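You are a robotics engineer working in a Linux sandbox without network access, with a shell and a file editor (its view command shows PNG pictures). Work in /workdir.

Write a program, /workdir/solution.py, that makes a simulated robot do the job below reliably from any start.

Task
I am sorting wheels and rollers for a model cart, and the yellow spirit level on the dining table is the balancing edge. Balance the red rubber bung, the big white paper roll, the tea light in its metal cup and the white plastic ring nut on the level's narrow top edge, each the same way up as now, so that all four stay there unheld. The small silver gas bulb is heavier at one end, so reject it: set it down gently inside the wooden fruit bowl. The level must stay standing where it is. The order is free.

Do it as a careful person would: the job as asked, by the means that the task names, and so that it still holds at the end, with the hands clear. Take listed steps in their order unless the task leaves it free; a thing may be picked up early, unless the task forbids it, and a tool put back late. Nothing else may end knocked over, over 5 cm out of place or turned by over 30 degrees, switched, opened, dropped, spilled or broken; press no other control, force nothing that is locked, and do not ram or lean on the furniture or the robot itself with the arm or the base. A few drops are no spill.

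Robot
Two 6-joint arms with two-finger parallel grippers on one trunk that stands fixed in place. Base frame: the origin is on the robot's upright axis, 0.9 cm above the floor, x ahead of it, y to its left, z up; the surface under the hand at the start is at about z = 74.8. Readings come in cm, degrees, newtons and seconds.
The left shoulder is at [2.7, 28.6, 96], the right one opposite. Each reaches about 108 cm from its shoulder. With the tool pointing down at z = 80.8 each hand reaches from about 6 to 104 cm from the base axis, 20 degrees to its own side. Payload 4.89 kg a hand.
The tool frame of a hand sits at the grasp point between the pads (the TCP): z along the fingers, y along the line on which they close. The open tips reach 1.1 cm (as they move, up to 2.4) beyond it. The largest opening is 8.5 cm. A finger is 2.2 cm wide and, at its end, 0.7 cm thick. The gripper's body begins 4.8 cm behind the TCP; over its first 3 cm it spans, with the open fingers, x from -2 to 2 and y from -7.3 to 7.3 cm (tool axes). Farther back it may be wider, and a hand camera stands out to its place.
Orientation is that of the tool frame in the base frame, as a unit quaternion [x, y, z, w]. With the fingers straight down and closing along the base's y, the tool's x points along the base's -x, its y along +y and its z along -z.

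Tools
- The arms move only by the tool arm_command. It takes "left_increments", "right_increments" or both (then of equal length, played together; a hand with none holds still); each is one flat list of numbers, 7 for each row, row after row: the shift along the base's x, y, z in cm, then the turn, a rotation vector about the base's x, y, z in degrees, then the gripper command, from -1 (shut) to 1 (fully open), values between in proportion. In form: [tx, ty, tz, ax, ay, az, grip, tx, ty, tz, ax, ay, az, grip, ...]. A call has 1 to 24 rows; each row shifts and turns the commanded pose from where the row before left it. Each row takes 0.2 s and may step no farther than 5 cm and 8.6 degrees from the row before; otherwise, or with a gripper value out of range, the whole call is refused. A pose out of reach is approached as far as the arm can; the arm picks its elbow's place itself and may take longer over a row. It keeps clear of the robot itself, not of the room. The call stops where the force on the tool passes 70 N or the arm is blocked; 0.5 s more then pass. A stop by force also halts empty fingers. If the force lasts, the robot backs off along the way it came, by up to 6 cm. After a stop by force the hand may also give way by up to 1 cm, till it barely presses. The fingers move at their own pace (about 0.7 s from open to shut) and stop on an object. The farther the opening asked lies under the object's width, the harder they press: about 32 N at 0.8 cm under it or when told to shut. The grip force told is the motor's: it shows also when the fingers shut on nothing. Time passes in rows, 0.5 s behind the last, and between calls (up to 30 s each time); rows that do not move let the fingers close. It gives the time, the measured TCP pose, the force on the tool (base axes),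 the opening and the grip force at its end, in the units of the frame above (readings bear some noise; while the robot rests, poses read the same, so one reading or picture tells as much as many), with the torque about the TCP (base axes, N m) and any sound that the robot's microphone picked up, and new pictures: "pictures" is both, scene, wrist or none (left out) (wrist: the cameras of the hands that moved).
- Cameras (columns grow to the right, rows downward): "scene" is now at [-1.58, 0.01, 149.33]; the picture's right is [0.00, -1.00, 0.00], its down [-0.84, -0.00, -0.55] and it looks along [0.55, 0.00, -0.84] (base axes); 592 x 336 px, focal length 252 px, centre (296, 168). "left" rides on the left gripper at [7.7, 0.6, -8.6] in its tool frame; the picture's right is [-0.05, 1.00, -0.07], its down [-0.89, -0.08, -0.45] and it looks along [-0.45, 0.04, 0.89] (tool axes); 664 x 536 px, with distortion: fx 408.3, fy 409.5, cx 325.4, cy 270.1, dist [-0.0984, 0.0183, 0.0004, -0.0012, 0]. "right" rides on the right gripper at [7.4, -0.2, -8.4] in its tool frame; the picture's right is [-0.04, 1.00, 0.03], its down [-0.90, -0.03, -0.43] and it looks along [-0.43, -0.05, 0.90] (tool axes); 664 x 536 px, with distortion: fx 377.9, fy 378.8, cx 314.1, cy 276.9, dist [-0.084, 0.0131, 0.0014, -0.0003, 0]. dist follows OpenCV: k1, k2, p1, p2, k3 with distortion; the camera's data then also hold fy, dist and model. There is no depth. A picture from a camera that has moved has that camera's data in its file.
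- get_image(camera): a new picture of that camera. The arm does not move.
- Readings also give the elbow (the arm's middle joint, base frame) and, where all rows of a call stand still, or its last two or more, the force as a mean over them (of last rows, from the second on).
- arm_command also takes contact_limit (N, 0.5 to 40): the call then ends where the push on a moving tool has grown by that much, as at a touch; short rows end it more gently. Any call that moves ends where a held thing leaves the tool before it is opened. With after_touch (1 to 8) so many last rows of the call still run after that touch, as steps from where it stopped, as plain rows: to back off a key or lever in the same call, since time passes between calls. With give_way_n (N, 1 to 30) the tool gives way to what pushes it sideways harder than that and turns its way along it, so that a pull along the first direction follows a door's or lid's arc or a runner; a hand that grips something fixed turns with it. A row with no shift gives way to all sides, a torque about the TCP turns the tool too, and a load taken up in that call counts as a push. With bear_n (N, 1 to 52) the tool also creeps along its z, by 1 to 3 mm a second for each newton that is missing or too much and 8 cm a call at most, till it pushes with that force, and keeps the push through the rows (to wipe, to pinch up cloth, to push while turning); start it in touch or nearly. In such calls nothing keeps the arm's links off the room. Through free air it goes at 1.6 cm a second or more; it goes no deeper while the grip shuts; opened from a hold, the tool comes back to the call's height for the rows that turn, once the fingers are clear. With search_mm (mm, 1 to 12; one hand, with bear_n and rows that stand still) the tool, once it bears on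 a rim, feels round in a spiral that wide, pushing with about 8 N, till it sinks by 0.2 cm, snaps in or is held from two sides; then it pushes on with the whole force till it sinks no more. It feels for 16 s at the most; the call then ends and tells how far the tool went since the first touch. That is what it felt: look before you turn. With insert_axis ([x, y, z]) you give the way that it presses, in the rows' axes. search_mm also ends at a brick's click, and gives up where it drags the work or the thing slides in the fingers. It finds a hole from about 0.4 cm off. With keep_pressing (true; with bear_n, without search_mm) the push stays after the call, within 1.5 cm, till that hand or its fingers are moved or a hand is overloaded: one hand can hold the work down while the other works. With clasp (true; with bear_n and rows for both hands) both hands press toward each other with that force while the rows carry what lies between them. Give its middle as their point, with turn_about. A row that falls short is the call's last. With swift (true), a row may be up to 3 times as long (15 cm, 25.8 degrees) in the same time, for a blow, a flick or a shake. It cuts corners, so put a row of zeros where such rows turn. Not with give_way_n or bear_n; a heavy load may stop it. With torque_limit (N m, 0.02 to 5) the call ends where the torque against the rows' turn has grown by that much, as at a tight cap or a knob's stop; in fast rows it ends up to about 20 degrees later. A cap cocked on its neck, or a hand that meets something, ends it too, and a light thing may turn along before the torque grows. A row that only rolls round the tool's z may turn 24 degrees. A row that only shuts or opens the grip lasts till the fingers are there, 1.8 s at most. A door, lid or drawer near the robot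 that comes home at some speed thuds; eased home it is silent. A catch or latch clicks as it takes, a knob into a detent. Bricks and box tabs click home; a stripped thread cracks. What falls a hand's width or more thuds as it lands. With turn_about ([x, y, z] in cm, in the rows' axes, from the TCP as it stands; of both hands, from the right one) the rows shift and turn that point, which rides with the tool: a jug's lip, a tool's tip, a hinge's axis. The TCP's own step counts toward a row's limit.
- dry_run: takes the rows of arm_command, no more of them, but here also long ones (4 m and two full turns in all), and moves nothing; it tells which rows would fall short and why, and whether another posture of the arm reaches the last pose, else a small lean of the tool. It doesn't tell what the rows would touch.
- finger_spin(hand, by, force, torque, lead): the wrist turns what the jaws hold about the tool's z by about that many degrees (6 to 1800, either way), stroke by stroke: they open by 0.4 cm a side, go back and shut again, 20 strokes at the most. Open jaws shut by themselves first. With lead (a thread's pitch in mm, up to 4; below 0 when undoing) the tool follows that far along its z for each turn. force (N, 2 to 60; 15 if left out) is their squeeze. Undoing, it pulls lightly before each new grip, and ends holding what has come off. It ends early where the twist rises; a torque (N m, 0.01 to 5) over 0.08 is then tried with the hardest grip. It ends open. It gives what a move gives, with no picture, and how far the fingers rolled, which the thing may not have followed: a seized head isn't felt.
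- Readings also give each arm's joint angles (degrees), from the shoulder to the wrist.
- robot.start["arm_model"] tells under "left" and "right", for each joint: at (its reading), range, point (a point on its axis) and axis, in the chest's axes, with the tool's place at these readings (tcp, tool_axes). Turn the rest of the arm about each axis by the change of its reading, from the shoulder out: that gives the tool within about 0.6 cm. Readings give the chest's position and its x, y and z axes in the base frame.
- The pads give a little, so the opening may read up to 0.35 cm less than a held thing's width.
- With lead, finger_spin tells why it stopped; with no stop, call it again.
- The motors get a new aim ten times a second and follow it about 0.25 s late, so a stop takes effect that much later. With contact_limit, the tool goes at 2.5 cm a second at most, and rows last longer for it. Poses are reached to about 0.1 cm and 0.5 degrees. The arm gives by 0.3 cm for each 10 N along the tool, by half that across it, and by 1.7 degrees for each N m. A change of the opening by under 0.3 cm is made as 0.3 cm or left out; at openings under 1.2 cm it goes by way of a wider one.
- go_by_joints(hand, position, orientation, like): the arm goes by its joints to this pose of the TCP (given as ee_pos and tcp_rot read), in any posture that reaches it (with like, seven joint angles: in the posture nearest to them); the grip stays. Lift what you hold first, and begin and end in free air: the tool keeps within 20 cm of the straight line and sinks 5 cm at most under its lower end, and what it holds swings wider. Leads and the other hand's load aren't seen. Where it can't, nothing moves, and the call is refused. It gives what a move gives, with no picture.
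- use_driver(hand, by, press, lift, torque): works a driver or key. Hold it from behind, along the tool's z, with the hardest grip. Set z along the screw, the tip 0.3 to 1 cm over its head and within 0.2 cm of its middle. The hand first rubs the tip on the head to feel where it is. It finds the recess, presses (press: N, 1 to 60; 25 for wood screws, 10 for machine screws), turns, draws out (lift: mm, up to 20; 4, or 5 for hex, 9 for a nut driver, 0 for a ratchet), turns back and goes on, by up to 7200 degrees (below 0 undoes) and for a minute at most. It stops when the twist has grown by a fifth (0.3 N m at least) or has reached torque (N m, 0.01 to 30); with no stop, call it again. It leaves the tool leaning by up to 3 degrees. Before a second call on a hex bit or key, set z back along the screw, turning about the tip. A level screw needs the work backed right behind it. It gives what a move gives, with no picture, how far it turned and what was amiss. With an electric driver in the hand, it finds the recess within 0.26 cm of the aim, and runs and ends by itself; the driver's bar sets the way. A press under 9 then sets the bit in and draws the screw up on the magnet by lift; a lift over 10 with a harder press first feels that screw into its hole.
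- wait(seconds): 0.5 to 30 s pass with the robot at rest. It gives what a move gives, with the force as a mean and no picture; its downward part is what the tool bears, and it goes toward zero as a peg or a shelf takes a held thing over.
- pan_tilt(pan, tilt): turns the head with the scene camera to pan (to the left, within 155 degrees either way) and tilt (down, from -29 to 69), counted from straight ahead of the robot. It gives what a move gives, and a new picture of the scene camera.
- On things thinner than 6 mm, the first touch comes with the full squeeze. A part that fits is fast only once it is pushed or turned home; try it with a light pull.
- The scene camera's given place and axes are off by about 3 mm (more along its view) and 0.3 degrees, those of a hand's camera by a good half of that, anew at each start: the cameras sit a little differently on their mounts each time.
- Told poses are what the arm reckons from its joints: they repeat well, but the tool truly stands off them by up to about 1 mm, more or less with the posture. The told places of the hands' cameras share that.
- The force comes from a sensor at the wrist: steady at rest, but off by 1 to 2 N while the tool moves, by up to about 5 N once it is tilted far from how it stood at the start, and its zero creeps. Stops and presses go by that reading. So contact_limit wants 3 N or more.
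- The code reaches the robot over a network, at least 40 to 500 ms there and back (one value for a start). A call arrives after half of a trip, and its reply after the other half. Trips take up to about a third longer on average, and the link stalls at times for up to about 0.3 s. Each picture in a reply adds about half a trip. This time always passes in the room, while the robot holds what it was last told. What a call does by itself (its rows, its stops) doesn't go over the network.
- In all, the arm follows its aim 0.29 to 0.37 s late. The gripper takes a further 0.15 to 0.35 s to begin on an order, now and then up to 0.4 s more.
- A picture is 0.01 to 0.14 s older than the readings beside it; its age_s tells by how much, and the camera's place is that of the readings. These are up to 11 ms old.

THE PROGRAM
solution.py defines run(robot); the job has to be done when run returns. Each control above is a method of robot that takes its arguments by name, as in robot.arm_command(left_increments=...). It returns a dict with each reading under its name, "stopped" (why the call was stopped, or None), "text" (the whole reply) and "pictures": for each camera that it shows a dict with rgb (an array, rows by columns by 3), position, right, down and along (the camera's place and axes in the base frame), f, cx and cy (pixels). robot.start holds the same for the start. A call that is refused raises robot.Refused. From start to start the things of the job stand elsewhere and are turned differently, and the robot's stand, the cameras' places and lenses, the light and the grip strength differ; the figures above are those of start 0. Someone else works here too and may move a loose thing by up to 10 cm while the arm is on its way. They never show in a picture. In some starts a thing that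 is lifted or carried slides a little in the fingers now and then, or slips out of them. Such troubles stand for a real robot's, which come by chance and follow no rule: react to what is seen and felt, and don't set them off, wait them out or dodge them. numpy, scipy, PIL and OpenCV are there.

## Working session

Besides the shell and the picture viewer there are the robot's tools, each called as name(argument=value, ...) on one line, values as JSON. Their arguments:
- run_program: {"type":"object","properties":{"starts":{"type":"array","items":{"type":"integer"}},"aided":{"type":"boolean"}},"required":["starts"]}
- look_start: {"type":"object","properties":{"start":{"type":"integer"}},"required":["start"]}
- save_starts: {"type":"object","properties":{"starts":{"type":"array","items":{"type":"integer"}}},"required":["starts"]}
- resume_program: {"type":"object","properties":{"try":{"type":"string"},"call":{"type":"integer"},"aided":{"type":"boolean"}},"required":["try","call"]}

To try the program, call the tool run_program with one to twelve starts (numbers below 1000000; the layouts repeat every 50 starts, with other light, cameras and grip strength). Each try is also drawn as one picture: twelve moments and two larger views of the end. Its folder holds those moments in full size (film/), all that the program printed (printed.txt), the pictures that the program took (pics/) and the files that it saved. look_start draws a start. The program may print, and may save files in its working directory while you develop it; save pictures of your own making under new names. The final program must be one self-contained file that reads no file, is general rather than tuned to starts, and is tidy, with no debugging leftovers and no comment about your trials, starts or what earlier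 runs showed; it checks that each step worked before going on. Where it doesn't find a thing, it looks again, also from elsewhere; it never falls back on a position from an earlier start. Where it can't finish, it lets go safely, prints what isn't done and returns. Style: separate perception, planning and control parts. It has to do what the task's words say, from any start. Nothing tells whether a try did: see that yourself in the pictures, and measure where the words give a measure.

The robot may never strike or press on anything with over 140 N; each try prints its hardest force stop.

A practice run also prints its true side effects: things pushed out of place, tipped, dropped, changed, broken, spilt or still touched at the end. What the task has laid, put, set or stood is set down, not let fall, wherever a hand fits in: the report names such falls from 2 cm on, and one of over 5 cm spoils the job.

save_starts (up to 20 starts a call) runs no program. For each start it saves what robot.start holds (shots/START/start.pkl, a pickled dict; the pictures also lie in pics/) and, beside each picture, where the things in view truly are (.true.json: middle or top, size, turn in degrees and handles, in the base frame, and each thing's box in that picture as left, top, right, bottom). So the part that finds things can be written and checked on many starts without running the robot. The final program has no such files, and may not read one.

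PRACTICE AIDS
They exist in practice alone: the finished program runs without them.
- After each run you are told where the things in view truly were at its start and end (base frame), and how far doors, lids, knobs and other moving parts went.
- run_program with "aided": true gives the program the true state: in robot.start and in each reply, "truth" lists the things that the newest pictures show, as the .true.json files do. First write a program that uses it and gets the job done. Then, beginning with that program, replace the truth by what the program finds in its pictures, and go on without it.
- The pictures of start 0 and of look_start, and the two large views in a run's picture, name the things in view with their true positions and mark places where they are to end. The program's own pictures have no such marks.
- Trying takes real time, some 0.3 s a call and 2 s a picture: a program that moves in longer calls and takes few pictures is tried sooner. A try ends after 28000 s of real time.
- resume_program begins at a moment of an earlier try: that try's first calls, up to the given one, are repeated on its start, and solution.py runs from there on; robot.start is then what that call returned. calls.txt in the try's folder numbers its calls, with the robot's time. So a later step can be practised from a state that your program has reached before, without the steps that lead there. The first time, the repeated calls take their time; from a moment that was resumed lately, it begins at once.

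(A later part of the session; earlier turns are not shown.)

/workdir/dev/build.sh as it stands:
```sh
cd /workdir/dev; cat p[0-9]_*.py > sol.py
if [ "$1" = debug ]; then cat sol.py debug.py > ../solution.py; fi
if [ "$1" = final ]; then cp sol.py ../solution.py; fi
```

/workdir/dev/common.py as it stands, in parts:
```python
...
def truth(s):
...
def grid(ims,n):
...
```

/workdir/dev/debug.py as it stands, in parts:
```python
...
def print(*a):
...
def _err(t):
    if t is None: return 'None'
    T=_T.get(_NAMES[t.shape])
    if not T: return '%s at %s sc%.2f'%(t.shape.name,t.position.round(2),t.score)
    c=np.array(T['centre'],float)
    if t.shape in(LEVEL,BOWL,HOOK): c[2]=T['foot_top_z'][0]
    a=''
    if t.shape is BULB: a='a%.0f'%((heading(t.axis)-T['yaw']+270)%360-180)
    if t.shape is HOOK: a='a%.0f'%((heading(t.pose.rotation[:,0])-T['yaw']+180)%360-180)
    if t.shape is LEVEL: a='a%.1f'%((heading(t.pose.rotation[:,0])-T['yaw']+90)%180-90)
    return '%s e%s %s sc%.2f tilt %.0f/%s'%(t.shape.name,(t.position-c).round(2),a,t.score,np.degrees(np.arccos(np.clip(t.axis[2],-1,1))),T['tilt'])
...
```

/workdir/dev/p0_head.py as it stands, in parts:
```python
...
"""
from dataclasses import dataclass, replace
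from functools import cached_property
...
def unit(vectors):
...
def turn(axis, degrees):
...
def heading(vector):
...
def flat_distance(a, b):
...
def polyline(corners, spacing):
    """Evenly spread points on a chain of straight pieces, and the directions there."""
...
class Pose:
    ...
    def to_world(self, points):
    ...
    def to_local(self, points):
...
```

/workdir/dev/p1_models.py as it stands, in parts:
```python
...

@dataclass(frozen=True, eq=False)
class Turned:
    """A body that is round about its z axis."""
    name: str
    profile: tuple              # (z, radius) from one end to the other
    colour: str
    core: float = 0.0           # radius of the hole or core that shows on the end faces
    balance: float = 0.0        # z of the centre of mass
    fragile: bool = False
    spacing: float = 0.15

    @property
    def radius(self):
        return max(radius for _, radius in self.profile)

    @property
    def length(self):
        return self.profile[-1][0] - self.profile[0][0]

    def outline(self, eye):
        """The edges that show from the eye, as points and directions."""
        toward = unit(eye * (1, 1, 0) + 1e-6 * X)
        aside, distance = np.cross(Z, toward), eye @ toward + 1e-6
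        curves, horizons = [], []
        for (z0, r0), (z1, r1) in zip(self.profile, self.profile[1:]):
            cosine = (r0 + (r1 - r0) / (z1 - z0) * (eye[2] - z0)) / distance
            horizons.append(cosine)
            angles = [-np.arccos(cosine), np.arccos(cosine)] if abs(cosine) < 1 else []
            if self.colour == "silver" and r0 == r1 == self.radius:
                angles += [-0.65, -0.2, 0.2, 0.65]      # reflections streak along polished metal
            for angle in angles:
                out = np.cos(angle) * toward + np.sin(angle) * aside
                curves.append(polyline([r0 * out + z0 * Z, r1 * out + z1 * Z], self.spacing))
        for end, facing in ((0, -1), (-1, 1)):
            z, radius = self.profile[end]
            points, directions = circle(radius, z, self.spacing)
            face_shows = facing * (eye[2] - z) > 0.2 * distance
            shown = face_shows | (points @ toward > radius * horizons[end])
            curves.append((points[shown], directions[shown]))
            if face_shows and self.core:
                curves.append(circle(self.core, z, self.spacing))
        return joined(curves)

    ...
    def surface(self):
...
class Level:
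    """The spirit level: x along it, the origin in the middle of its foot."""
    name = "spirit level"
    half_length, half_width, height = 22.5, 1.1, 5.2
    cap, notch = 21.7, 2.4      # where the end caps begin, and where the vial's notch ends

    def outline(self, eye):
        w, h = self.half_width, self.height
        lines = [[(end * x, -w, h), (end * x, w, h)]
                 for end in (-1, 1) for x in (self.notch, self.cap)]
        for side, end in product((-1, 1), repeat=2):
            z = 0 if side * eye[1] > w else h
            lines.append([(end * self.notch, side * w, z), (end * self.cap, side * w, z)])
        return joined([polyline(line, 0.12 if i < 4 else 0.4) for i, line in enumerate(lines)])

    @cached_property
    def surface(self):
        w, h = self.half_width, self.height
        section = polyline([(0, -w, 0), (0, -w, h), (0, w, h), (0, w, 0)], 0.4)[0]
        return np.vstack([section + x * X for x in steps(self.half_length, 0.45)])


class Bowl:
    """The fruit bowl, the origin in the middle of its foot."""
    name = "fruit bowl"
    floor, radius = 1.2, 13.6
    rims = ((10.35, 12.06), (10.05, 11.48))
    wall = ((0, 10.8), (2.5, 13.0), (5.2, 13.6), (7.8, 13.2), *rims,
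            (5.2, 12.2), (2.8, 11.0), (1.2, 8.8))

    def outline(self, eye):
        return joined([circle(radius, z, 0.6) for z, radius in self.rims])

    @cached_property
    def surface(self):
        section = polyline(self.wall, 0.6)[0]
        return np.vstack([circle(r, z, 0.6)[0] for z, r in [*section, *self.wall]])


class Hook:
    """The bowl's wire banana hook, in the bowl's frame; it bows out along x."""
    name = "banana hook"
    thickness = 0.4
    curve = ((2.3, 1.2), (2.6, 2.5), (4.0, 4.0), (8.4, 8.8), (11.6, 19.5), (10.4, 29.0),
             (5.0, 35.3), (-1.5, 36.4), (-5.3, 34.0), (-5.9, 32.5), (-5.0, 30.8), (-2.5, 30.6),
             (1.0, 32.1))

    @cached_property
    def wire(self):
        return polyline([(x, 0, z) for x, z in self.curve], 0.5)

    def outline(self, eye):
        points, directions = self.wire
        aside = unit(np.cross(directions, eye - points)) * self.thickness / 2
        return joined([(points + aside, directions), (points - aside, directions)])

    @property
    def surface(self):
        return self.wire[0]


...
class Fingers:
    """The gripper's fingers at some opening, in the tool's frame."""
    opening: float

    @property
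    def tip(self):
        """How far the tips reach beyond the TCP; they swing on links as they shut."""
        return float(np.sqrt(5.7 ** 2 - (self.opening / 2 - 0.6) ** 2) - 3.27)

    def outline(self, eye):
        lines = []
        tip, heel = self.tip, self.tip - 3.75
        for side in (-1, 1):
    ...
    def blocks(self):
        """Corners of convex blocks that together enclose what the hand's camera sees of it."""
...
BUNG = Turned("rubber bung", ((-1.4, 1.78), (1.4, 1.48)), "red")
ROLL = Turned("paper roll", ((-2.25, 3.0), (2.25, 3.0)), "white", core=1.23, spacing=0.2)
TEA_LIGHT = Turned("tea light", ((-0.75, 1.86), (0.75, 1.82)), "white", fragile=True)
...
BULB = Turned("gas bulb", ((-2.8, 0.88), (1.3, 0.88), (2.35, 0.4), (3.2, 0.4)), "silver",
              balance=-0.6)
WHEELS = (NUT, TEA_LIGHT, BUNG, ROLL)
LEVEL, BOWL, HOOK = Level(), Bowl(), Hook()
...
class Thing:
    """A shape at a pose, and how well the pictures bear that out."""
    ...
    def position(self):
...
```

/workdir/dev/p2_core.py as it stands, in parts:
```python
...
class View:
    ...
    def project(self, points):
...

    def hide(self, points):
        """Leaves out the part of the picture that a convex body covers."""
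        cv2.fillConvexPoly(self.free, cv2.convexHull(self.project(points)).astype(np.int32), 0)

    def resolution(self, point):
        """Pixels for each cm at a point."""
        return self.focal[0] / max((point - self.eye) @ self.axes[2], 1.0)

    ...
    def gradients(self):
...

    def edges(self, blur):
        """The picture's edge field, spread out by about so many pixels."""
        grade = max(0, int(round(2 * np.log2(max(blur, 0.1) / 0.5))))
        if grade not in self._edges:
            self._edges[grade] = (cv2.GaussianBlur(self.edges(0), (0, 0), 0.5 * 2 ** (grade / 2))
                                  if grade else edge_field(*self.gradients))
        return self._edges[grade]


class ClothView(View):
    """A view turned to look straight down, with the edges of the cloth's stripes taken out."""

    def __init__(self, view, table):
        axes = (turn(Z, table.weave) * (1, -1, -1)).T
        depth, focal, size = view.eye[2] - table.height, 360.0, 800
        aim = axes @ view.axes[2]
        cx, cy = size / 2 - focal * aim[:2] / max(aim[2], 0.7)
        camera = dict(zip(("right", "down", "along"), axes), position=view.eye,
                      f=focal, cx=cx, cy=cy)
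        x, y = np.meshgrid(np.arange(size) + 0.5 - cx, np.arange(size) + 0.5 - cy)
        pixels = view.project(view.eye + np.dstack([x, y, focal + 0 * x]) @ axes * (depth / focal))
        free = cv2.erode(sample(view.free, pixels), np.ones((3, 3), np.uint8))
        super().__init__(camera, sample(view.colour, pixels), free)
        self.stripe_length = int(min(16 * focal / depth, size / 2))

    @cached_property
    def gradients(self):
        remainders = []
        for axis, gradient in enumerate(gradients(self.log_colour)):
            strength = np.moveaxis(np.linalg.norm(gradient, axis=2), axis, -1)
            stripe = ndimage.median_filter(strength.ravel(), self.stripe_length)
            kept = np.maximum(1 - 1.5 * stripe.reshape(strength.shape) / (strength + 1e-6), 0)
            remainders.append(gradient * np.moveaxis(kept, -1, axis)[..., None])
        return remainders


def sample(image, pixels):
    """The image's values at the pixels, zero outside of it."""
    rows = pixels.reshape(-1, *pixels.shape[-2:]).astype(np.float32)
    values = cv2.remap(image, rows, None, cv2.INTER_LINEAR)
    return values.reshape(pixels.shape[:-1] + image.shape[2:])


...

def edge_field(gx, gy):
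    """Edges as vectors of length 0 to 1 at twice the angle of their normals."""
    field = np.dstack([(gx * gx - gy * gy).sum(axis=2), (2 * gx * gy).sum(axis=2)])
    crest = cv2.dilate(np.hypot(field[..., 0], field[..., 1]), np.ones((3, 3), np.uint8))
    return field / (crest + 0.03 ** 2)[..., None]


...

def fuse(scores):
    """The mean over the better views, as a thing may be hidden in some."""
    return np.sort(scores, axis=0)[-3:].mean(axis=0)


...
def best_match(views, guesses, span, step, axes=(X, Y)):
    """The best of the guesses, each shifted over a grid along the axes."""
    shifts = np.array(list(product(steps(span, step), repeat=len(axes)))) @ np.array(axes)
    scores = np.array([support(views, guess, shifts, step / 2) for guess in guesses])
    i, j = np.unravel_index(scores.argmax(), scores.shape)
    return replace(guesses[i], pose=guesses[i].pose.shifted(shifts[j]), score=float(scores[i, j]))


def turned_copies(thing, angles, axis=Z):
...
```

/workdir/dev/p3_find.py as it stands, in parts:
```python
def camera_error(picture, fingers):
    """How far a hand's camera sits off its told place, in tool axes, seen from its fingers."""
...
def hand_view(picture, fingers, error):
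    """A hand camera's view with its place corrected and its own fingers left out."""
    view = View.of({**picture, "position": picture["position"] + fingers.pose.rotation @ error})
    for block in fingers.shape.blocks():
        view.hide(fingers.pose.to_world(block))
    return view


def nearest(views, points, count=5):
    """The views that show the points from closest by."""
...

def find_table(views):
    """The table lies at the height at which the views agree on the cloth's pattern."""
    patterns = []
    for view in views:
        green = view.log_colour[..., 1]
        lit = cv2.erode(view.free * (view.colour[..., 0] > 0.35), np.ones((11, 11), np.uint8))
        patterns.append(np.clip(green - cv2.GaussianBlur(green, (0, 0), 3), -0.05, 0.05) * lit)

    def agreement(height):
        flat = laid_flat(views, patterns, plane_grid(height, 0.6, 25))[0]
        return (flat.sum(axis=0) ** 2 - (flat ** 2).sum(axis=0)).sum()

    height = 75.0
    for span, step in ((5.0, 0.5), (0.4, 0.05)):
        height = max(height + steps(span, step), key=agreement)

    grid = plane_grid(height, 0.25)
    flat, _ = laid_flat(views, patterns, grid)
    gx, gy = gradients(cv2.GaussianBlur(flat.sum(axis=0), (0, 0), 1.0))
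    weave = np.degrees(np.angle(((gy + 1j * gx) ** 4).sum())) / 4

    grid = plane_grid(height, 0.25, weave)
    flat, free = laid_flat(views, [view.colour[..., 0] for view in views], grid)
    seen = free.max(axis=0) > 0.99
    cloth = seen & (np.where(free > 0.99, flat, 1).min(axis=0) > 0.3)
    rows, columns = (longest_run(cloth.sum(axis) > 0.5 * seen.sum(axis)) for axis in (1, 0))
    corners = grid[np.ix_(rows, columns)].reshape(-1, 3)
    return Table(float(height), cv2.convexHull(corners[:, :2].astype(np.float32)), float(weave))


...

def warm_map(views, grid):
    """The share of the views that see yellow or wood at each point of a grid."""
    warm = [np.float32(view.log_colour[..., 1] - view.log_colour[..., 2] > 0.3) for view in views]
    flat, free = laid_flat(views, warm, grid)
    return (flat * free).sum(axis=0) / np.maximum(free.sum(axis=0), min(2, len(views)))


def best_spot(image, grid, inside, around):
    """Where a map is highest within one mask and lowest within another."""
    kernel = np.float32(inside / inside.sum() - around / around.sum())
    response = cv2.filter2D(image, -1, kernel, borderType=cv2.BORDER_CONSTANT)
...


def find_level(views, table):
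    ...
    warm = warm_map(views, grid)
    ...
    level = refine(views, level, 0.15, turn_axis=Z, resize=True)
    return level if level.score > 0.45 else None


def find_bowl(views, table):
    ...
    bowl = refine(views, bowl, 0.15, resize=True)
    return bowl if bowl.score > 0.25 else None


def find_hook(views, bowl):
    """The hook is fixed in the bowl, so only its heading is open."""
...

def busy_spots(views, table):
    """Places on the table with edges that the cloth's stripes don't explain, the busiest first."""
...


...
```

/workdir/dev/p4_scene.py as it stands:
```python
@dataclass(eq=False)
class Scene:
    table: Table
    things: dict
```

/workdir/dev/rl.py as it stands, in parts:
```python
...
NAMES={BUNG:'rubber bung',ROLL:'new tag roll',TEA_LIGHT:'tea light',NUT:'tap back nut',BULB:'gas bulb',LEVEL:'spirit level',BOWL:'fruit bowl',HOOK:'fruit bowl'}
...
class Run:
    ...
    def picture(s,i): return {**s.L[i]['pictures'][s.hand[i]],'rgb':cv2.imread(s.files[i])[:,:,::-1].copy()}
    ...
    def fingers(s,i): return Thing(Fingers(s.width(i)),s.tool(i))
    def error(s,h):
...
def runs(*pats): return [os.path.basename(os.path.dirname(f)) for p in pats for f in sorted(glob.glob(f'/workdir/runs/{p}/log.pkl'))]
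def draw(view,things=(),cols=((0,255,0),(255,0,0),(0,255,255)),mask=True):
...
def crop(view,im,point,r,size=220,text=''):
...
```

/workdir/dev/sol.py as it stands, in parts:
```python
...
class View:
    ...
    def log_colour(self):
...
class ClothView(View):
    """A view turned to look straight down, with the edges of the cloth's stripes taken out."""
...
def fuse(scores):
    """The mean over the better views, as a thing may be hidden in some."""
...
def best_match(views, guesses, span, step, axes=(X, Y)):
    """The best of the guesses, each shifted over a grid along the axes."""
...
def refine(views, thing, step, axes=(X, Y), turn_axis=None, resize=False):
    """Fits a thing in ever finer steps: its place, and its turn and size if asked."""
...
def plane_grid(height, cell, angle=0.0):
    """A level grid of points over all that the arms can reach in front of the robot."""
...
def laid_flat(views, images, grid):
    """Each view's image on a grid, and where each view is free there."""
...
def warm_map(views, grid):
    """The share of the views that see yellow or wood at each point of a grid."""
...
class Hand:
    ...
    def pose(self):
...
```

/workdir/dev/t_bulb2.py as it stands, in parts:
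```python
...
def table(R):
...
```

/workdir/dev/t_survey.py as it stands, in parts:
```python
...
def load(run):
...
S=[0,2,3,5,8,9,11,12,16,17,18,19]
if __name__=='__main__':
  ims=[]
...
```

```bash
cd /workdir/dev && mkdir -p old && cp p*.py debug.py old/ && python - <<'E'
import re
s=open('p1_models.py').read()
old=s[s.index("            angles = [-np.arccos(cosine)"):s.index("        for end, facing in")]
new='''            limbs = [-np.arccos(cosine), np.arccos(cosine)] if abs(cosine) < 1 else []
            gleams = [-0.65, -0.2, 0.2, 0.65] if limbs and self.colour == "silver" else []
            for angle in limbs + gleams:
                out = np.cos(angle) * toward + np.sin(angle) * aside
                spacing = self.spacing * (2 if angle in gleams else 1)
                curves.append(polyline([r0 * out + z0 * Z, r1 * out + z1 * Z], spacing))
'''
s=s.replace(old,new)
s=s.replace("    spacing: float = 0.15\n","    spacing = 0.25\n    least_seen = 0.75           # share of the outline that has to be in a picture\n").replace(", spacing=0.2)",")")
s=s.replace("where the vial's notch ends\n","where the vial's notch ends\n    least_seen = 0.15\n")
s=s.replace("    floor, radius = 1.2, 13.6\n","    floor, radius, least_seen = 1.2, 13.6, 0.3\n")
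s=s.replace("    thickness = 0.4\n","    thickness, least_seen = 0.4, 0.6\n")
s=s.replace("    opening: float\n","    opening: float\n    least_seen = 0.6\n")
open('p1_models.py','w').write(s)

s=open('p2_core.py').read()
old=s[s.index("    def hide(self, points):"):s.index("    def resolution")]
new='''    def cover(self, points):
        """A mask of the part of the picture that a convex body covers."""
        mask = np.zeros_like(self.free)
        ahead = points[(points - self.eye) @ self.axes[2] > 0.5]
        if len(ahead):
            cv2.fillConvexPoly(mask, cv2.convexHull(self.project(ahead)).astype(np.int32), 1)
        return mask

    def within(self, mask):
        view = copy(self)
        view.free = self.free * mask
        return view

    def without(self, bodies):
        """The view with some convex bodies, each given by its points, left out."""
        return self.within(sum(self.cover(points) for points in bodies) == 0)

'''
s=s.replace(old,new)
old=s[s.index("    def edges(self, blur):"):s.index("class ClothView")]
new='''    def edges(self, blur):
        """The picture's edge field, spread out by about so many pixels."""
        blur = 2 ** (round(2 * np.log2(max(blur, 0.7))) / 2)
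        if blur not in self._edges:
            self._edges[blur] = edge_field(*self.gradients, blur)
        return self._edges[blur]


'''
s=s.replace(old,new)
old=s[s.index("def edge_field"):s.index("def fuse")]
new='''def edge_field(gx, gy, blur):
    """Edges as vectors at twice the angle of their normals, of length 1 on a clear edge's crest."""
    xx, yy, xy = (cv2.GaussianBlur((a * b).sum(axis=2), (0, 0), blur)
                  for a, b in ((gx, gx), (gy, gy), (gx, gy)))
    crest = cv2.dilate(xx + yy, np.ones((3, 3), np.uint8))
    return np.dstack([xx - yy, 2 * xy]) / (0.8 * (xx + yy) + 0.2 * crest + 0.012 ** 2)[..., None]


def edge_support(view, thing, shifts, slack):
    """How much of the thing's outline lies on edges, for each shift of the thing."""
    points, directions = thing.outline(view.eye)
    weights = np.linalg.norm(np.cross(directions, unit(points - view.eye)), axis=1)
    weights = np.float32(weights / weights.sum())
    dx, dy = unit(view.project(points + 0.05 * directions) - view.project(points)).T
    pixels = view.project(points + shifts[:, None])
    resolution = view.focal[0] / np.linalg.norm(points - view.eye, axis=1).min()
    field = sample(view.edges(max(slack, 0.05) * resolution), pixels)
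    agreement = field[..., 0] * (dy * dy - dx * dx) - field[..., 1] * (2 * dx * dy)
    free = sample(view.free, pixels)
    seen = np.maximum(free @ weights, thing.shape.least_seen)
    return (np.maximum(agreement, 0) * free) @ weights / seen


'''
s=s.replace(old,new).replace("shifts, step / 2) for","shifts, step / 3) for")
open('p2_core.py','w').write(s)

s=open('p0_head.py').read()
s=s.replace("from dataclasses","from copy import copy\nfrom dataclasses")
open('p0_head.py','w').write(s)

s=open('p3_find.py').read()
s=s.replace('''    for block in fingers.shape.blocks():
        view.hide(fingers.pose.to_world(block))
    return view
''','''    return view.without(fingers.pose.to_world(block) for block in fingers.shape.blocks())
''')
open('p3_find.py','w').write(s)
E
sh build.sh; cat > t_sv.py <<'E'
"""big things in all surveys"""
from rl import *
from t_survey import load
cv2.setNumThreads(1)
def true_of(T,sh):
    t=T[NAMES[sh]]; c=np.array(t['centre'],float)
    if sh in(LEVEL,BOWL,HOOK): c[2]=t['foot_top_z'][0]
    return Thing(sh,Pose(c,turn(Z,t['yaw']-90)@turn(Y,90) if sh is BULB else turn(Z,t['yaw'])))
def surveys(final=False): return [(n,k) for n in runs('004_*','010_*','011_*') for k in((1,) if final else (0,)) if not(k and (n[:3]=='004' or n in('010_start2','010_start4','010_start5','010_start6')))]
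def get(n,k):
    if n[:3]=='004': return load(n),[],truth(int(n[9:])),None
    R=Run(n); I=list(R.files)[-10:] if k else list(R.files)[:10]
    return [R.view(i) for i in I[:8]],[R.view(i) for i in I[8:]],R.T[I[-1]],R
def go(a):
    V,H,T,R=get(*a); tb=find_table(V); lv=find_level(V,tb); bw=find_bowl(V,tb); o=[tb.height-true_of(T,LEVEL).position[2]]
    t=true_of(T,LEVEL); o+=[*t.pose.to_local(lv.position)[:2],(heading(lv.pose.rotation[:,0])-T['spirit level']['yaw']+90)%180-90,lv.scale,lv.score]
    o+=[flat_distance(bw.position,true_of(T,BOWL).position),bw.scale,bw.score]
    if H:
        hk=find_hook(H,bw); o+=[(heading(hk.pose.rotation[:,0])-T['fruit bowl']['yaw']+180)%360-180,hk.score,max(np.mean([edge_support(v,g,np.zeros((1,3)),.1) for v in H]) for g in turned_copies(hk,range(20,340,2)))]
        I=list(R.files)[:4]; E=[camera_error(R.picture(i),R.fingers(i)) for i in I]; o+=list(np.median(E,0)-R.error(R.hand[I[0]]))+[np.ptp(E,axis=0).max()]
    else: o+=[np.nan]*7
    return o
if __name__=='__main__':
    from multiprocessing import Pool
    A=np.array(Pool(2).map(go,surveys()+surveys(1)))
    for l,c in zip('dz along across ang scale score bowl_e scale score hook_a score second cx cy cz ptp'.split(),A.T): print(l,np.nanpercentile(c,[0,10,50,90,100]).round(2))
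E
time python t_sv.py
```

```text
multiprocessing.pool.RemoteTraceback: 
"""
Traceback (most recent call last):
  File "/workdir/dev/t_sv.py", line 16, in go
    t=true_of(T,LEVEL); o+=[*t.pose.to_local(lv.position)[:2],(heading(lv.pose.rotation[:,0])-T['spirit level']['yaw']+90)%180-90,lv.scale,lv.score]
                                             ^^^^^^^^^^^
AttributeError: 'NoneType' object has no attribute 'position'
"""

The above exception was the direct cause of the following exception:

Traceback (most recent call last):
  File "/workdir/dev/t_sv.py", line 25, in <module>
    A=np.array(Pool(2).map(go,surveys()+surveys(1)))
               ~~~~~~~~~~~^^^^^^^^^^^^^^^^^^^^^^^^^
AttributeError: 'NoneType' object has no attribute 'position'

real	0m43.988s
user	1m21.205s
sys	0m2.742s
```

```bash
cd /workdir/dev && sed -i 's/    t=true_of(T,LEVEL); o+=/    if lv is None or bw is None: print("NONE",a,o,lv,bw); return [np.nan]*16\n    t=true_of(T,LEVEL); o+=/' t_sv.py && time python t_sv.py 2>&1 | cut -c1-200
```

```text
NONE ('011_start27', 1) [np.float64(-0.20000000000000284)] None Thing(shape=<sol.Bowl object at 0x7f4de40b70e0>, pose=Pose(position=array([52.65 , 41.275, 75.   ]), rotation=array([[1., 0., 0.],
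       [0., 1., 0.],
       [0., 0., 1.]])), scale=1.005514705882353, score=0.9073559641838074)
dz [-0.25 -0.15 -0.05  0.2   0.3 ]
along [-7.988e+01 -1.300e-01 -1.000e-02  1.100e-01  6.578e+01]
across [-37.17  -0.16   0.05   0.22  31.04]
ang [-89.85  -0.53  -0.1    0.5   71.44]
scale [0.99 0.99 1.   1.   1.01]
score [0.46 0.63 0.83 0.87 0.88]
bowl_e [0.   0.06 0.13 0.22 0.36]
scale [0.99 0.99 1.   1.   1.01]
score [0.84 0.87 0.89 0.92 0.92]
hook_a [-1. -1.  0.  1.  1.]
score [0.66 0.69 0.72 0.75 0.76]
second [0.33 0.35 0.38 0.48 0.5 ]
cx [-0.04 -0.04 -0.01  0.    0.02]
cy [-0.01 -0.01  0.    0.    0.01]
cz [-0.02 -0.02 -0.01  0.    0.01]
ptp [0.03 0.05 0.05 0.08 0.09]
real	0m47.481s
user	1m24.151s
sys	0m3.007s
```

```bash
cd /workdir/dev && cat > z.py <<'E'
from t_sv import *
ims=[]
for a in [('011_start27',1),('011_start27',0),('011_start9',1),('011_start11',1),('011_start12',1),('011_start31',1)]:
    V,H,T,R=get(*a); tb=find_table(V); g=plane_grid(tb.height+2.6,.5); w=warm_map(V,g)
    fl,fr=laid_flat(V,[v.colour for v in V],g); im=np.clip((fl*fr[...,None]).sum(0)/(fr.sum(0)[...,None]+1e-3)*200,0,255).astype(np.uint8)[:,:,::-1]
    ims+=[im[::-1,::-1].copy(),cv2.cvtColor((w[::-1,::-1]*255).astype(np.uint8),cv2.COLOR_GRAY2BGR)]
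cv2.imwrite('/tmp/a.png',grid(ims,4))
E
python z.py
```

```text
(no output)
```

View /tmp/a.png

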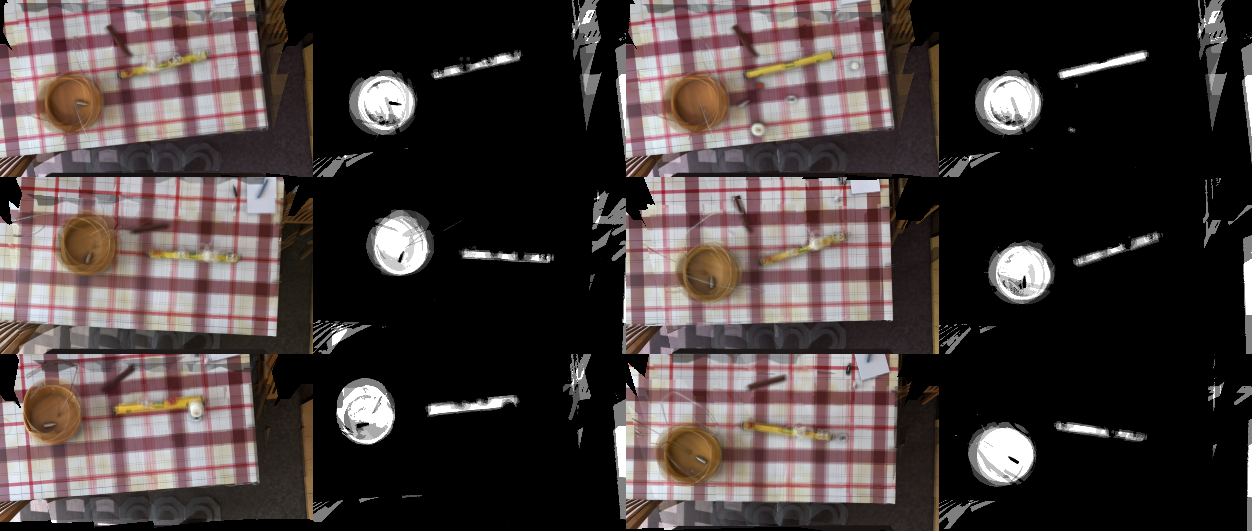

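```bash
cd /workdir/dev && python - <<'E'
s=open('p3_find.py').read()
old=s[s.index("@dataclass(frozen=True, eq=False)\nclass Table"):s.index("def find_table")]
s=s.replace(old,'')
s=s.replace('''    corners = grid[np.ix_(rows, columns)].reshape(-1, 3)
    return Table(float(height), cv2.convexHull(corners[:, :2].astype(np.float32)), float(weave))
''','''    return Table(float(height), float(weave), grid[rows, columns] @ turn(Z, weave))
''')
old=s[s.index("def warm_map"):s.index("def best_spot")]
new='''def warm_map(views, table, grid):
    """The share of the views that see yellow or wood at each point of a grid over the table."""
    warm = [np.float32(view.log_colour[..., 1] - view.log_colour[..., 2] > 0.3) for view in views]
    flat, free = laid_flat(views, warm, grid)
    share = (flat * free).sum(axis=0) / np.maximum(free.sum(axis=0), min(2, len(views)))
    return share * (table.inset(grid) > 0)


'''
s=s.replace(old,new).replace("warm_map(views, grid)","warm_map(views, table, grid)")
s=s.replace("return level if level.score > 0.45","return level if level.score > 0.5").replace("return bowl if bowl.score > 0.25","return bowl if bowl.score > 0.55")
s=s[:s.index("def busy_spots")]+'''def busy_spots(cloth_views, table):
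    """Spots on the table with edges that the cloth's stripes don't explain, the busiest first."""
    grid = plane_grid(table.height + 1, 0.25)
    edges = [np.linalg.norm(view.edges(1), axis=2) * view.free for view in cloth_views]
    busy = fuse([cv2.GaussianBlur(flat, (0, 0), 5) for flat in laid_flat(cloth_views, edges, grid)[0]])
    peaks = (busy == ndimage.maximum_filter(busy, 15)) & (busy > 0.25) & (table.inset(grid) > 0)
    return grid[peaks][np.argsort(-busy[peaks])][:25] - Z


def resting(shape, spot, lying):
    """The shape as it may rest on a spot: on its foot, or on its side at any heading."""
    if not lying:
        return [Thing(shape, Pose(spot + shape.length / 2 * Z, np.eye(3)))]
    on_side = Thing(shape, Pose(spot + shape.radius * Z, turn(Y, 90)))
    return turned_copies(on_side, range(0, 360, 15))


def colours(views, thing):
    """The thing's own colour, and how much the middle of its end face differs from that."""
    found = []
    for view in views:
        patch = thing.pose.to_world(thing.shape.patch(thing.pose.to_local(view.eye)))
        middle = 0.35 * patch + 0.65 * patch.mean(axis=0)
        outer, inner = (sample(view.log_colour, view.project(points)) for points in (patch, middle))
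        colour = np.median(outer, axis=0)
        found.append([*colour, np.abs(inner - colour).mean()])
    return np.median(found, axis=0)


def fit_thing(views, guesses, span):
    """The best fit of a small thing within the span around some guesses."""
    thing = best_match(views, guesses, span, 0.35)
    return refine(views, thing, 0.16, turn_axis=Z if thing.lying else None)


def track(views, thing, span):
    """A small thing found again near where it was, or None."""
    seen = fit_thing(views, turned_copies(thing, range(0, 360, 10) if thing.lying else [0]), span)
    return seen if seen.score > 0.35 else None


def track_level(views, level):
    """The level's sideways place, made exact from close by, or None if it isn't there."""
    across = [level.pose.rotation[:, 1]]
    seen = refine(views, best_match(views, [level], 1.0, 0.1, across), 0.12, across, turn_axis=Z)
    return seen


'''
open('p3_find.py','w').write(s)
s=open('p1_models.py').read()
s+='''@dataclass(frozen=True, eq=False)
class Table:
    height: float
    weave: float                # heading of the cloth's stripes and of the table's sides
    corners: np.ndarray         # the lowest and the highest one, in the weave's axes

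    def inset(self, points):
        """How far inside the table's border some points lie."""
        local, (low, high) = points @ turn(Z, self.weave), self.corners
        return np.minimum(local - low, high - local)[..., :2].min(axis=-1)


@dataclass(frozen=True, eq=False)
class Scene:
    table: Table
    things: dict                # by their shapes


'''
open('p1_models.py','w').write(s)
E
rm p4_scene.py cache/*table.pkl; sh build.sh; python t_sv.py | head -6; cat > t_id.py <<'E'
from t_sv import *
def go(a):
    V,H,T,R=get(*a); tb=find_table(V); lv=find_level(V,tb); bw=find_bowl(V,tb); t0=time.time()
    V=[ClothView(v.without([lv.surface(),bw.surface()]),tb) for v in V]; sp=busy_spots(V,tb); out={}
    for sh in(*WHEELS,BULB):
        c=true_of(T,sh).position; d=flat_distance(sp,c); F=[]
        for x in sp:
            v=nearest(V,x,4)
            if v: t=fit_thing(v,resting(sh,x,sh is BULB),2.5); F.append((t,colours(v[:3],t)))
        F.sort(key=lambda e:-e[0].score)
        def who(t): k=min((k for k in T if 'centre' in T[k]),key=lambda k:flat_distance(t.position,np.array(T[k]['centre']))); return k[-4:] if flat_distance(t.position,np.array(T[k]['centre']))<7 else '-'
        out[sh.name]=(int(np.argmax(d<2.8)),d.min(),[(t.score,flat_distance(t.position,c),*col,who(t)) for t,col in F])
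    return a,len(sp),time.time()-t0,out
if __name__=='__main__':
    from multiprocessing import Pool
    O=Pool(2).map(go,surveys()); pickle.dump(O,open('/tmp/id.pkl','wb'))
    print('n',[o[1] for o in O],'t',np.mean([o[2] for o in O]))
    for sh in(*WHEELS,BULB):
        E=[o[3][sh.name] for o in O]; print(sh.name,'rank',max(e[0] for e in E),'d %.1f'%max(e[1] for e in E))
        G=np.array([([f[:6] for f in e[2] if f[1]<2]+[(0,9,0,0,0,0)])[0] for e in E]); p=lambda x:np.percentile(x,[0,10,50,90,100]).round(2)
        print('  score',p(G[:,0]),'err',p(G[:,1]),'\n  G',p(G[:,3]),'R-G',p(G[:,2]-G[:,3]),'\n  G-B',p(G[:,3]-G[:,4]),'mid',p(G[:,5]))
        B={}
        for e in E:
            for f in e[2]:
                if f[1]>3.5 and f[0]>.42: B.setdefault(f[6],[]).append(f)
        for k,b in B.items(): b=sorted(b)[::-1]; print('    false',k,len(b),' | '.join('%.2f G%.1f RG%.2f GB%.2f m%.2f'%(f[0],f[3],f[2]-f[3],f[3]-f[4],f[5]) for f in b[:2]))
E
time python t_id.py
```

```text
dz [-0.25 -0.19 -0.05  0.2   0.3 ]
along [-0.22 -0.1  -0.01  0.1   0.13]
across [-0.44 -0.14  0.04  0.19  0.23]
ang [-0.62 -0.44 -0.08  0.5   0.54]
scale [0.99 0.99 1.   1.   1.  ]
score [0.6  0.63 0.83 0.87 0.88]
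n [18, 17, 21, 19, 24, 23, 16, 23, 16, 24, 18, 22, 18, 21, 17, 24, 25, 20, 21, 18, 23, 17, 18, 25, 24, 24, 23, 18, 20, 21] t 6.317583552996317
ring nut rank 6 d 1.4
  score [0.55 0.58 0.74 0.82 0.86] err [0.02 0.09 0.16 0.32 0.39] 
  G [-0.1  -0.03  0.05  0.18  0.2 ] R-G [-0.06 -0.04 -0.02  0.01  0.01] 
  G-B [-0.04 -0.04 -0.01  0.01  0.01] mid [0.81 0.85 1.14 1.36 1.46]
    false bung 31 0.63 G-0.9 RG0.53 GB0.08 m0.08 | 0.63 G-0.8 RG0.57 GB0.12 m0.07
    false ight 42 0.61 G0.1 RG-0.00 GB0.04 m0.03 | 0.61 G0.0 RG0.01 GB0.03 m0.04
    false - 2 0.50 G-1.0 RG0.23 GB0.05 m0.26 | 0.42 G-1.0 RG0.21 GB0.07 m0.30
    false bulb 3 0.47 G-0.6 RG0.08 GB0.12 m0.27 | 0.45 G-1.0 RG0.30 GB-0.04 m0.67
tea light rank 9 d 2.5
  score [0.6  0.63 0.7  0.78 0.86] err [0.01 0.05 0.15 0.26 0.39] 
  G [0.06 0.09 0.13 0.22 0.24] R-G [-0.02 -0.01 -0.01  0.    0.01] 
  G-B [0.02 0.02 0.04 0.05 0.06] mid [0.   0.   0.01 0.01 0.01]
    false  nut 30 0.85 G-1.0 RG0.15 GB-0.04 m0.24 | 0.81 G-0.6 RG-0.01 GB-0.03 m0.26
    false bung 31 0.76 G-0.9 RG0.69 GB0.13 m0.01 | 0.76 G-0.9 RG0.70 GB0.14 m0.01
    false - 18 0.51 G-1.2 RG0.31 GB0.07 m0.04 | 0.47 G-1.4 RG0.38 GB0.09 m0.06
    false tick 1 0.43 G-1.2 RG0.21 GB-0.02 m0.27
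    false bulb 3 0.49 G-0.5 RG0.08 GB0.03 m0.16 | 0.45 G-0.9 RG0.24 GB-0.01 m0.22
    false roll 1 0.42 G0.2 RG-0.00 GB0.02 m0.09
rubber bung rank 9 d 2.2
  score [0.6  0.61 0.71 0.78 0.81] err [0.02 0.05 0.1  0.19 0.29] 
  G [-1.17 -1.05 -0.96 -0.88 -0.74] R-G [0.59 0.6  0.66 0.75 0.76] 
  G-B [-0.04  0.02  0.14  0.29  0.31] mid [0.   0.01 0.01 0.01 0.02]
    false  nut 30 0.71 G-0.7 RG0.02 GB0.02 m0.16 | 0.70 G-1.2 RG0.19 GB-0.05 m0.17
    false ight 40 0.63 G0.0 RG-0.02 GB0.06 m0.01 | 0.59 G0.1 RG-0.02 GB0.06 m0.01
    false tick 1 0.43 G-0.9 RG0.33 GB-0.02 m0.34
    false bulb 2 0.45 G-0.5 RG0.11 GB-0.00 m0.13 | 0.45 G-0.2 RG-0.01 GB-0.05 m0.27
paper roll rank 8 d 3.3
  score [0.64 0.68 0.73 0.79 0.82] err [0.02 0.04 0.11 0.27 0.43] 
  G [0.02 0.06 0.16 0.23 0.25] R-G [-0.04 -0.03 -0.02 -0.    0.01] 
  G-B [0.01 0.01 0.03 0.05 0.05] mid [0.53 0.54 0.55 0.56 0.59]
gas bulb rank 2 d 1.2
  score [0.46 0.51 0.59 0.68 0.73] err [0.02 0.04 0.31 0.92 1.4 ] 
  G [-1.5  -0.89 -0.29 -0.    0.28] R-G [-0.1  -0.06  0.    0.17  0.34] 
  G-B [-0.07 -0.06 -0.02  0.05  0.08] mid [0.01 0.02 0.03 0.04 0.11]
    false comb 18 0.54 G-1.0 RG0.34 GB-0.01 m0.01 | 0.51 G-0.9 RG0.26 GB0.05 m0.04
    false - 42 0.54 G-0.5 RG-0.10 GB-0.17 m0.03 | 0.51 G-1.1 RG0.41 GB0.09 m0.02
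    false tick 1 0.46 G-0.5 RG0.01 GB-0.01 m0.23
    false roll 2 0.44 G0.1 RG-0.01 GB0.04 m0.07 | 0.43 G0.1 RG-0.02 GB0.04 m0.01
real	2m9.731s
user	3m56.034s
sys	0m3.709s
```

```bash
cd /workdir/dev && python - <<'E'
import pickle
O=pickle.load(open('/tmp/id.pkl','rb')); r=[]
for a,n,t,o in O:
    F=o['gas bulb'][2]; g=[f for f in F if f[1]<2][0]; b=[f for f in F if f[1]>3.5][0]
    r.append((g[0]-b[0],a[0],o['gas bulb'][0],g,b))
for gap,n,k,g,b in sorted(r)[:8]: print('%.2f'%gap,n,k,*['%.2f G%.1f RG%.2f GB%.2f %s |'%(f[0],f[3],f[2]-f[3],f[3]-f[4],f[6]) for f in(g,b)])
E
```

```text
-0.04 011_start9 1 0.50 G-0.2 RG-0.04 GB-0.06 bulb | 0.54 G-0.5 RG-0.10 GB-0.17 - |
-0.01 004_start16 0 0.47 G-0.2 RG0.00 GB-0.04 bulb | 0.48 G-1.1 RG0.29 GB0.08 - |
-0.00 010_start4 2 0.46 G-0.5 RG0.01 GB0.05 bulb | 0.46 G-1.2 RG0.48 GB0.10 - |
0.01 004_start9 1 0.52 G-0.2 RG-0.05 GB-0.06 bulb | 0.51 G-0.4 RG-0.10 GB-0.18 - |
0.01 011_start8 0 0.52 G-1.2 RG0.28 GB-0.06 bulb | 0.50 G-1.1 RG0.38 GB-0.06 - |
0.01 004_start8 0 0.51 G-1.0 RG0.19 GB0.01 bulb | 0.49 G-1.1 RG0.38 GB-0.08 - |
0.04 004_start2 1 0.55 G-0.1 RG-0.06 GB-0.07 bulb | 0.51 G-0.5 RG-0.16 GB-0.20 - |
0.05 011_start13 1 0.57 G0.3 RG-0.10 GB-0.05 bulb | 0.51 G-0.9 RG0.26 GB0.05 comb |
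```

```bash
cd /workdir/dev && sed -i 's/max(blur, 0.7)/max(blur, 1.0)/' p2_core.py && sh build.sh && cat > z.py <<'E'
from t_sv import *
def go(n):
    V,H,T,R=get(n,0); tb=find_table(V); lv=find_level(V,tb); bw=find_bowl(V,tb)
    V=[ClothView(v.without([lv.surface(),bw.surface()]),tb) for v in V]; sp=busy_spots(V,tb); F=[]
    for k,x in enumerate(sp):
        v=nearest(V,x,4)
        if v: F.append((fit_thing(v,resting(BULB,x,True),2.5),v,k))
    F.sort(key=lambda e:-e[0].score); ims=[]
    for t,v,k in F[:4]:
        ims.append(crop(v[0],draw(v[0]),t.position,6,190,'%.2f k%d n%d in%.0f'%(t.score,k,len(v),tb.inset(t.position))))
        ims.append(crop(v[0],cv2.cvtColor((np.linalg.norm(v[0].edges(1),axis=2)*255).astype(np.uint8),cv2.COLOR_GRAY2BGR),t.position,6,190))
    return ims
from multiprocessing import Pool
cv2.imwrite('/tmp/a.png',grid(sum(Pool(2).map(go,['011_start9','004_start16','010_start4','011_start8']),[]),8))
E
python z.py
```

```text
(no output)
```

View /tmp/a.png

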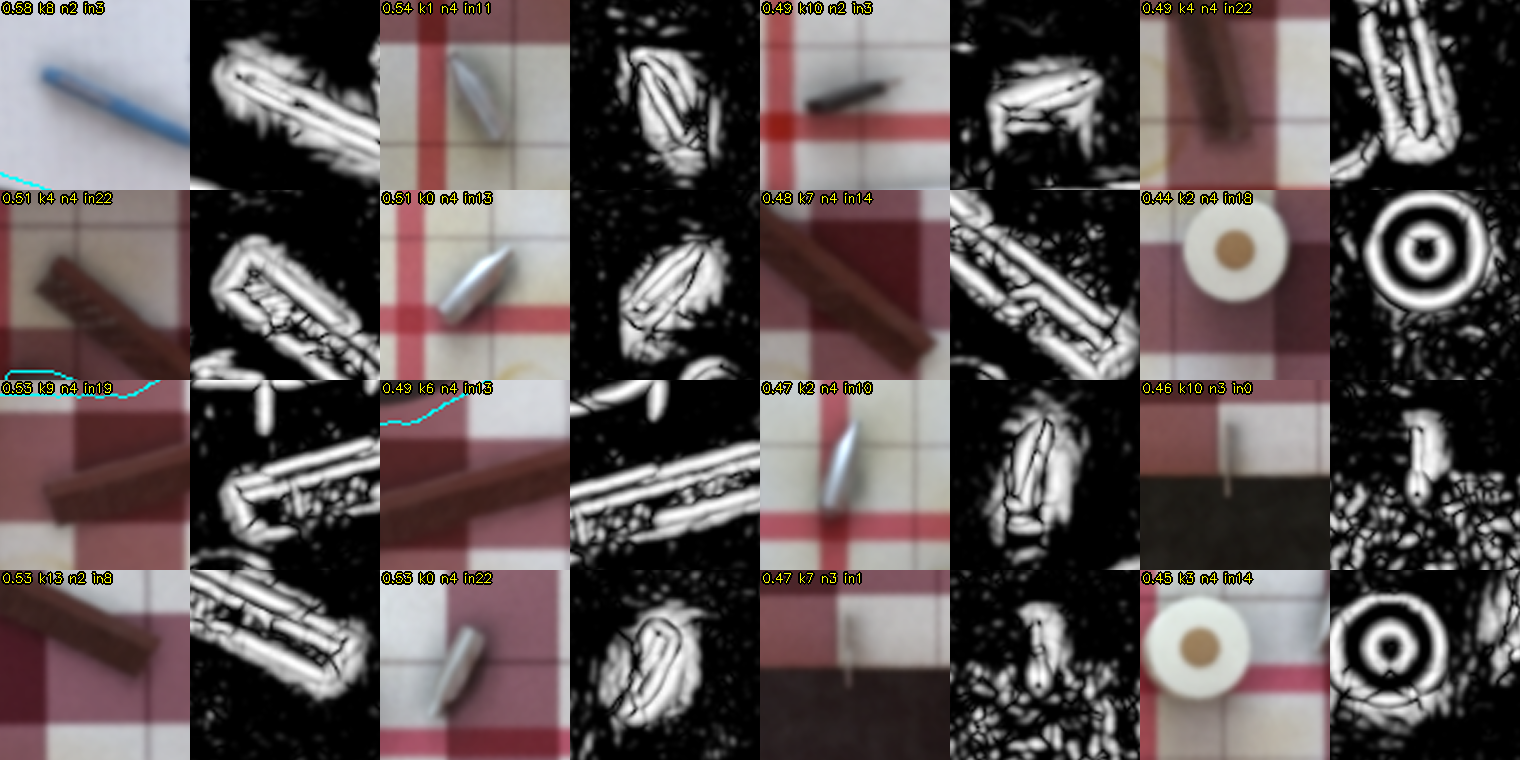

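```bash
cd /workdir/dev && python - <<'E'
s=open('p2_core.py').read()
old=s[s.index("        remainders = []"):s.index("def sample")]
new='''        both = np.array(gradients(self.log_colour))
        strength = np.linalg.norm(both, axis=3)
        along = np.array([strength[0].T, strength[1]])
        down, across = ndimage.median_filter(along.ravel(), self.stripe_length).reshape(along.shape)
        excess = np.maximum(strength - 1.5 * np.array([down.T, across]), 0)
        return both * (np.hypot(*excess) / (np.hypot(*strength) + 1e-6))[..., None]


'''
s=s.replace(old,new); open('p2_core.py','w').write(s)
E
sh build.sh; cat >> t_id.py <<'E'
    r=[]
    for a,n,t,o in O:
        F=o['gas bulb'][2]; g=[f for f in F if f[1]<2][0]; b=[f for f in F if f[1]>3.5][0]
        r.append((g[0]-b[0],a[0],o['gas bulb'][0],g,b))
    for gap,n,k,g,b in sorted(r)[:6]: print('%.2f'%gap,n,k,*['%.2f G%.1f RG%.2f GB%.2f %s |'%(f[0],f[3],f[2]-f[3],f[3]-f[4],f[6]) for f in(g,b)])
E
python t_id.py | grep -v -E "^  G|false (bung|ight| nut)"
```

```text
n [17, 16, 19, 18, 25, 22, 16, 22, 16, 24, 19, 22, 18, 22, 16, 24, 25, 19, 20, 17, 21, 16, 18, 22, 25, 22, 25, 19, 19, 21] t 5.766729871431987
ring nut rank 7 d 1.2
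  score [0.62 0.72 0.82 0.87 0.89] err [0.06 0.07 0.14 0.29 0.42] 
    false - 4 0.45 G-1.0 RG0.22 GB0.07 m0.31 | 0.44 G-1.0 RG0.12 GB-0.02 m0.26
    false bulb 3 0.47 G-0.9 RG0.25 GB-0.08 m0.45 | 0.43 G-0.6 RG0.09 GB0.12 m0.27
tea light rank 9 d 2.3
  score [0.71 0.74 0.79 0.82 0.88] err [0.02 0.08 0.15 0.26 0.34] 
    false roll 8 0.46 G0.2 RG-0.00 GB0.03 m0.03 | 0.45 G0.2 RG-0.03 GB0.03 m0.04
    false - 8 0.48 G-1.4 RG0.36 GB0.08 m0.05 | 0.45 G-0.9 RG0.09 GB-0.02 m0.40
    false bulb 3 0.48 G-0.6 RG0.15 GB-0.05 m0.35 | 0.46 G-0.5 RG0.08 GB0.04 m0.17
rubber bung rank 8 d 2.2
  score [0.62 0.67 0.73 0.8  0.82] err [0.04 0.05 0.09 0.18 0.32] 
    false roll 1 0.42 G-0.4 RG0.18 GB0.20 m0.03
    false bulb 1 0.42 G-0.6 RG0.12 GB0.00 m0.14
paper roll rank 8 d 3.2
  score [0.75 0.78 0.82 0.85 0.89] err [0.03 0.04 0.11 0.29 0.33] 
gas bulb rank 2 d 1.2
  score [0.49 0.56 0.64 0.72 0.75] err [0.04 0.05 0.16 0.56 0.75] 
    false comb 44 0.61 G-1.0 RG0.35 GB0.00 m0.01 | 0.57 G-1.3 RG0.48 GB0.07 m0.00
    false - 64 0.66 G-0.5 RG-0.10 GB-0.17 m0.02 | 0.64 G-0.4 RG-0.09 GB-0.19 m0.05
    false tick 3 0.52 G-0.5 RG0.02 GB-0.01 m0.21 | 0.47 G-0.5 RG0.05 GB0.05 m0.26
    false balm 1 0.46 G-0.3 RG0.00 GB0.00 m0.02
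-0.07 011_start9 1 0.59 G-0.1 RG-0.04 GB-0.07 bulb | 0.66 G-0.5 RG-0.10 GB-0.17 - |
-0.07 010_start4 2 0.49 G-0.5 RG0.05 GB0.03 bulb | 0.56 G-1.2 RG0.48 GB0.08 - |
-0.03 004_start9 1 0.61 G-0.1 RG-0.06 GB-0.07 bulb | 0.64 G-0.4 RG-0.09 GB-0.19 - |
-0.02 004_start17 1 0.53 G-0.6 RG0.05 GB0.07 bulb | 0.54 G-1.0 RG0.36 GB0.09 - |
-0.01 011_start17 1 0.53 G-0.6 RG0.05 GB0.08 bulb | 0.53 G-1.0 RG0.38 GB0.09 - |
0.03 010_start2 1 0.61 G-0.1 RG-0.06 GB-0.05 bulb | 0.57 G-1.1 RG0.37 GB0.11 comb |
```

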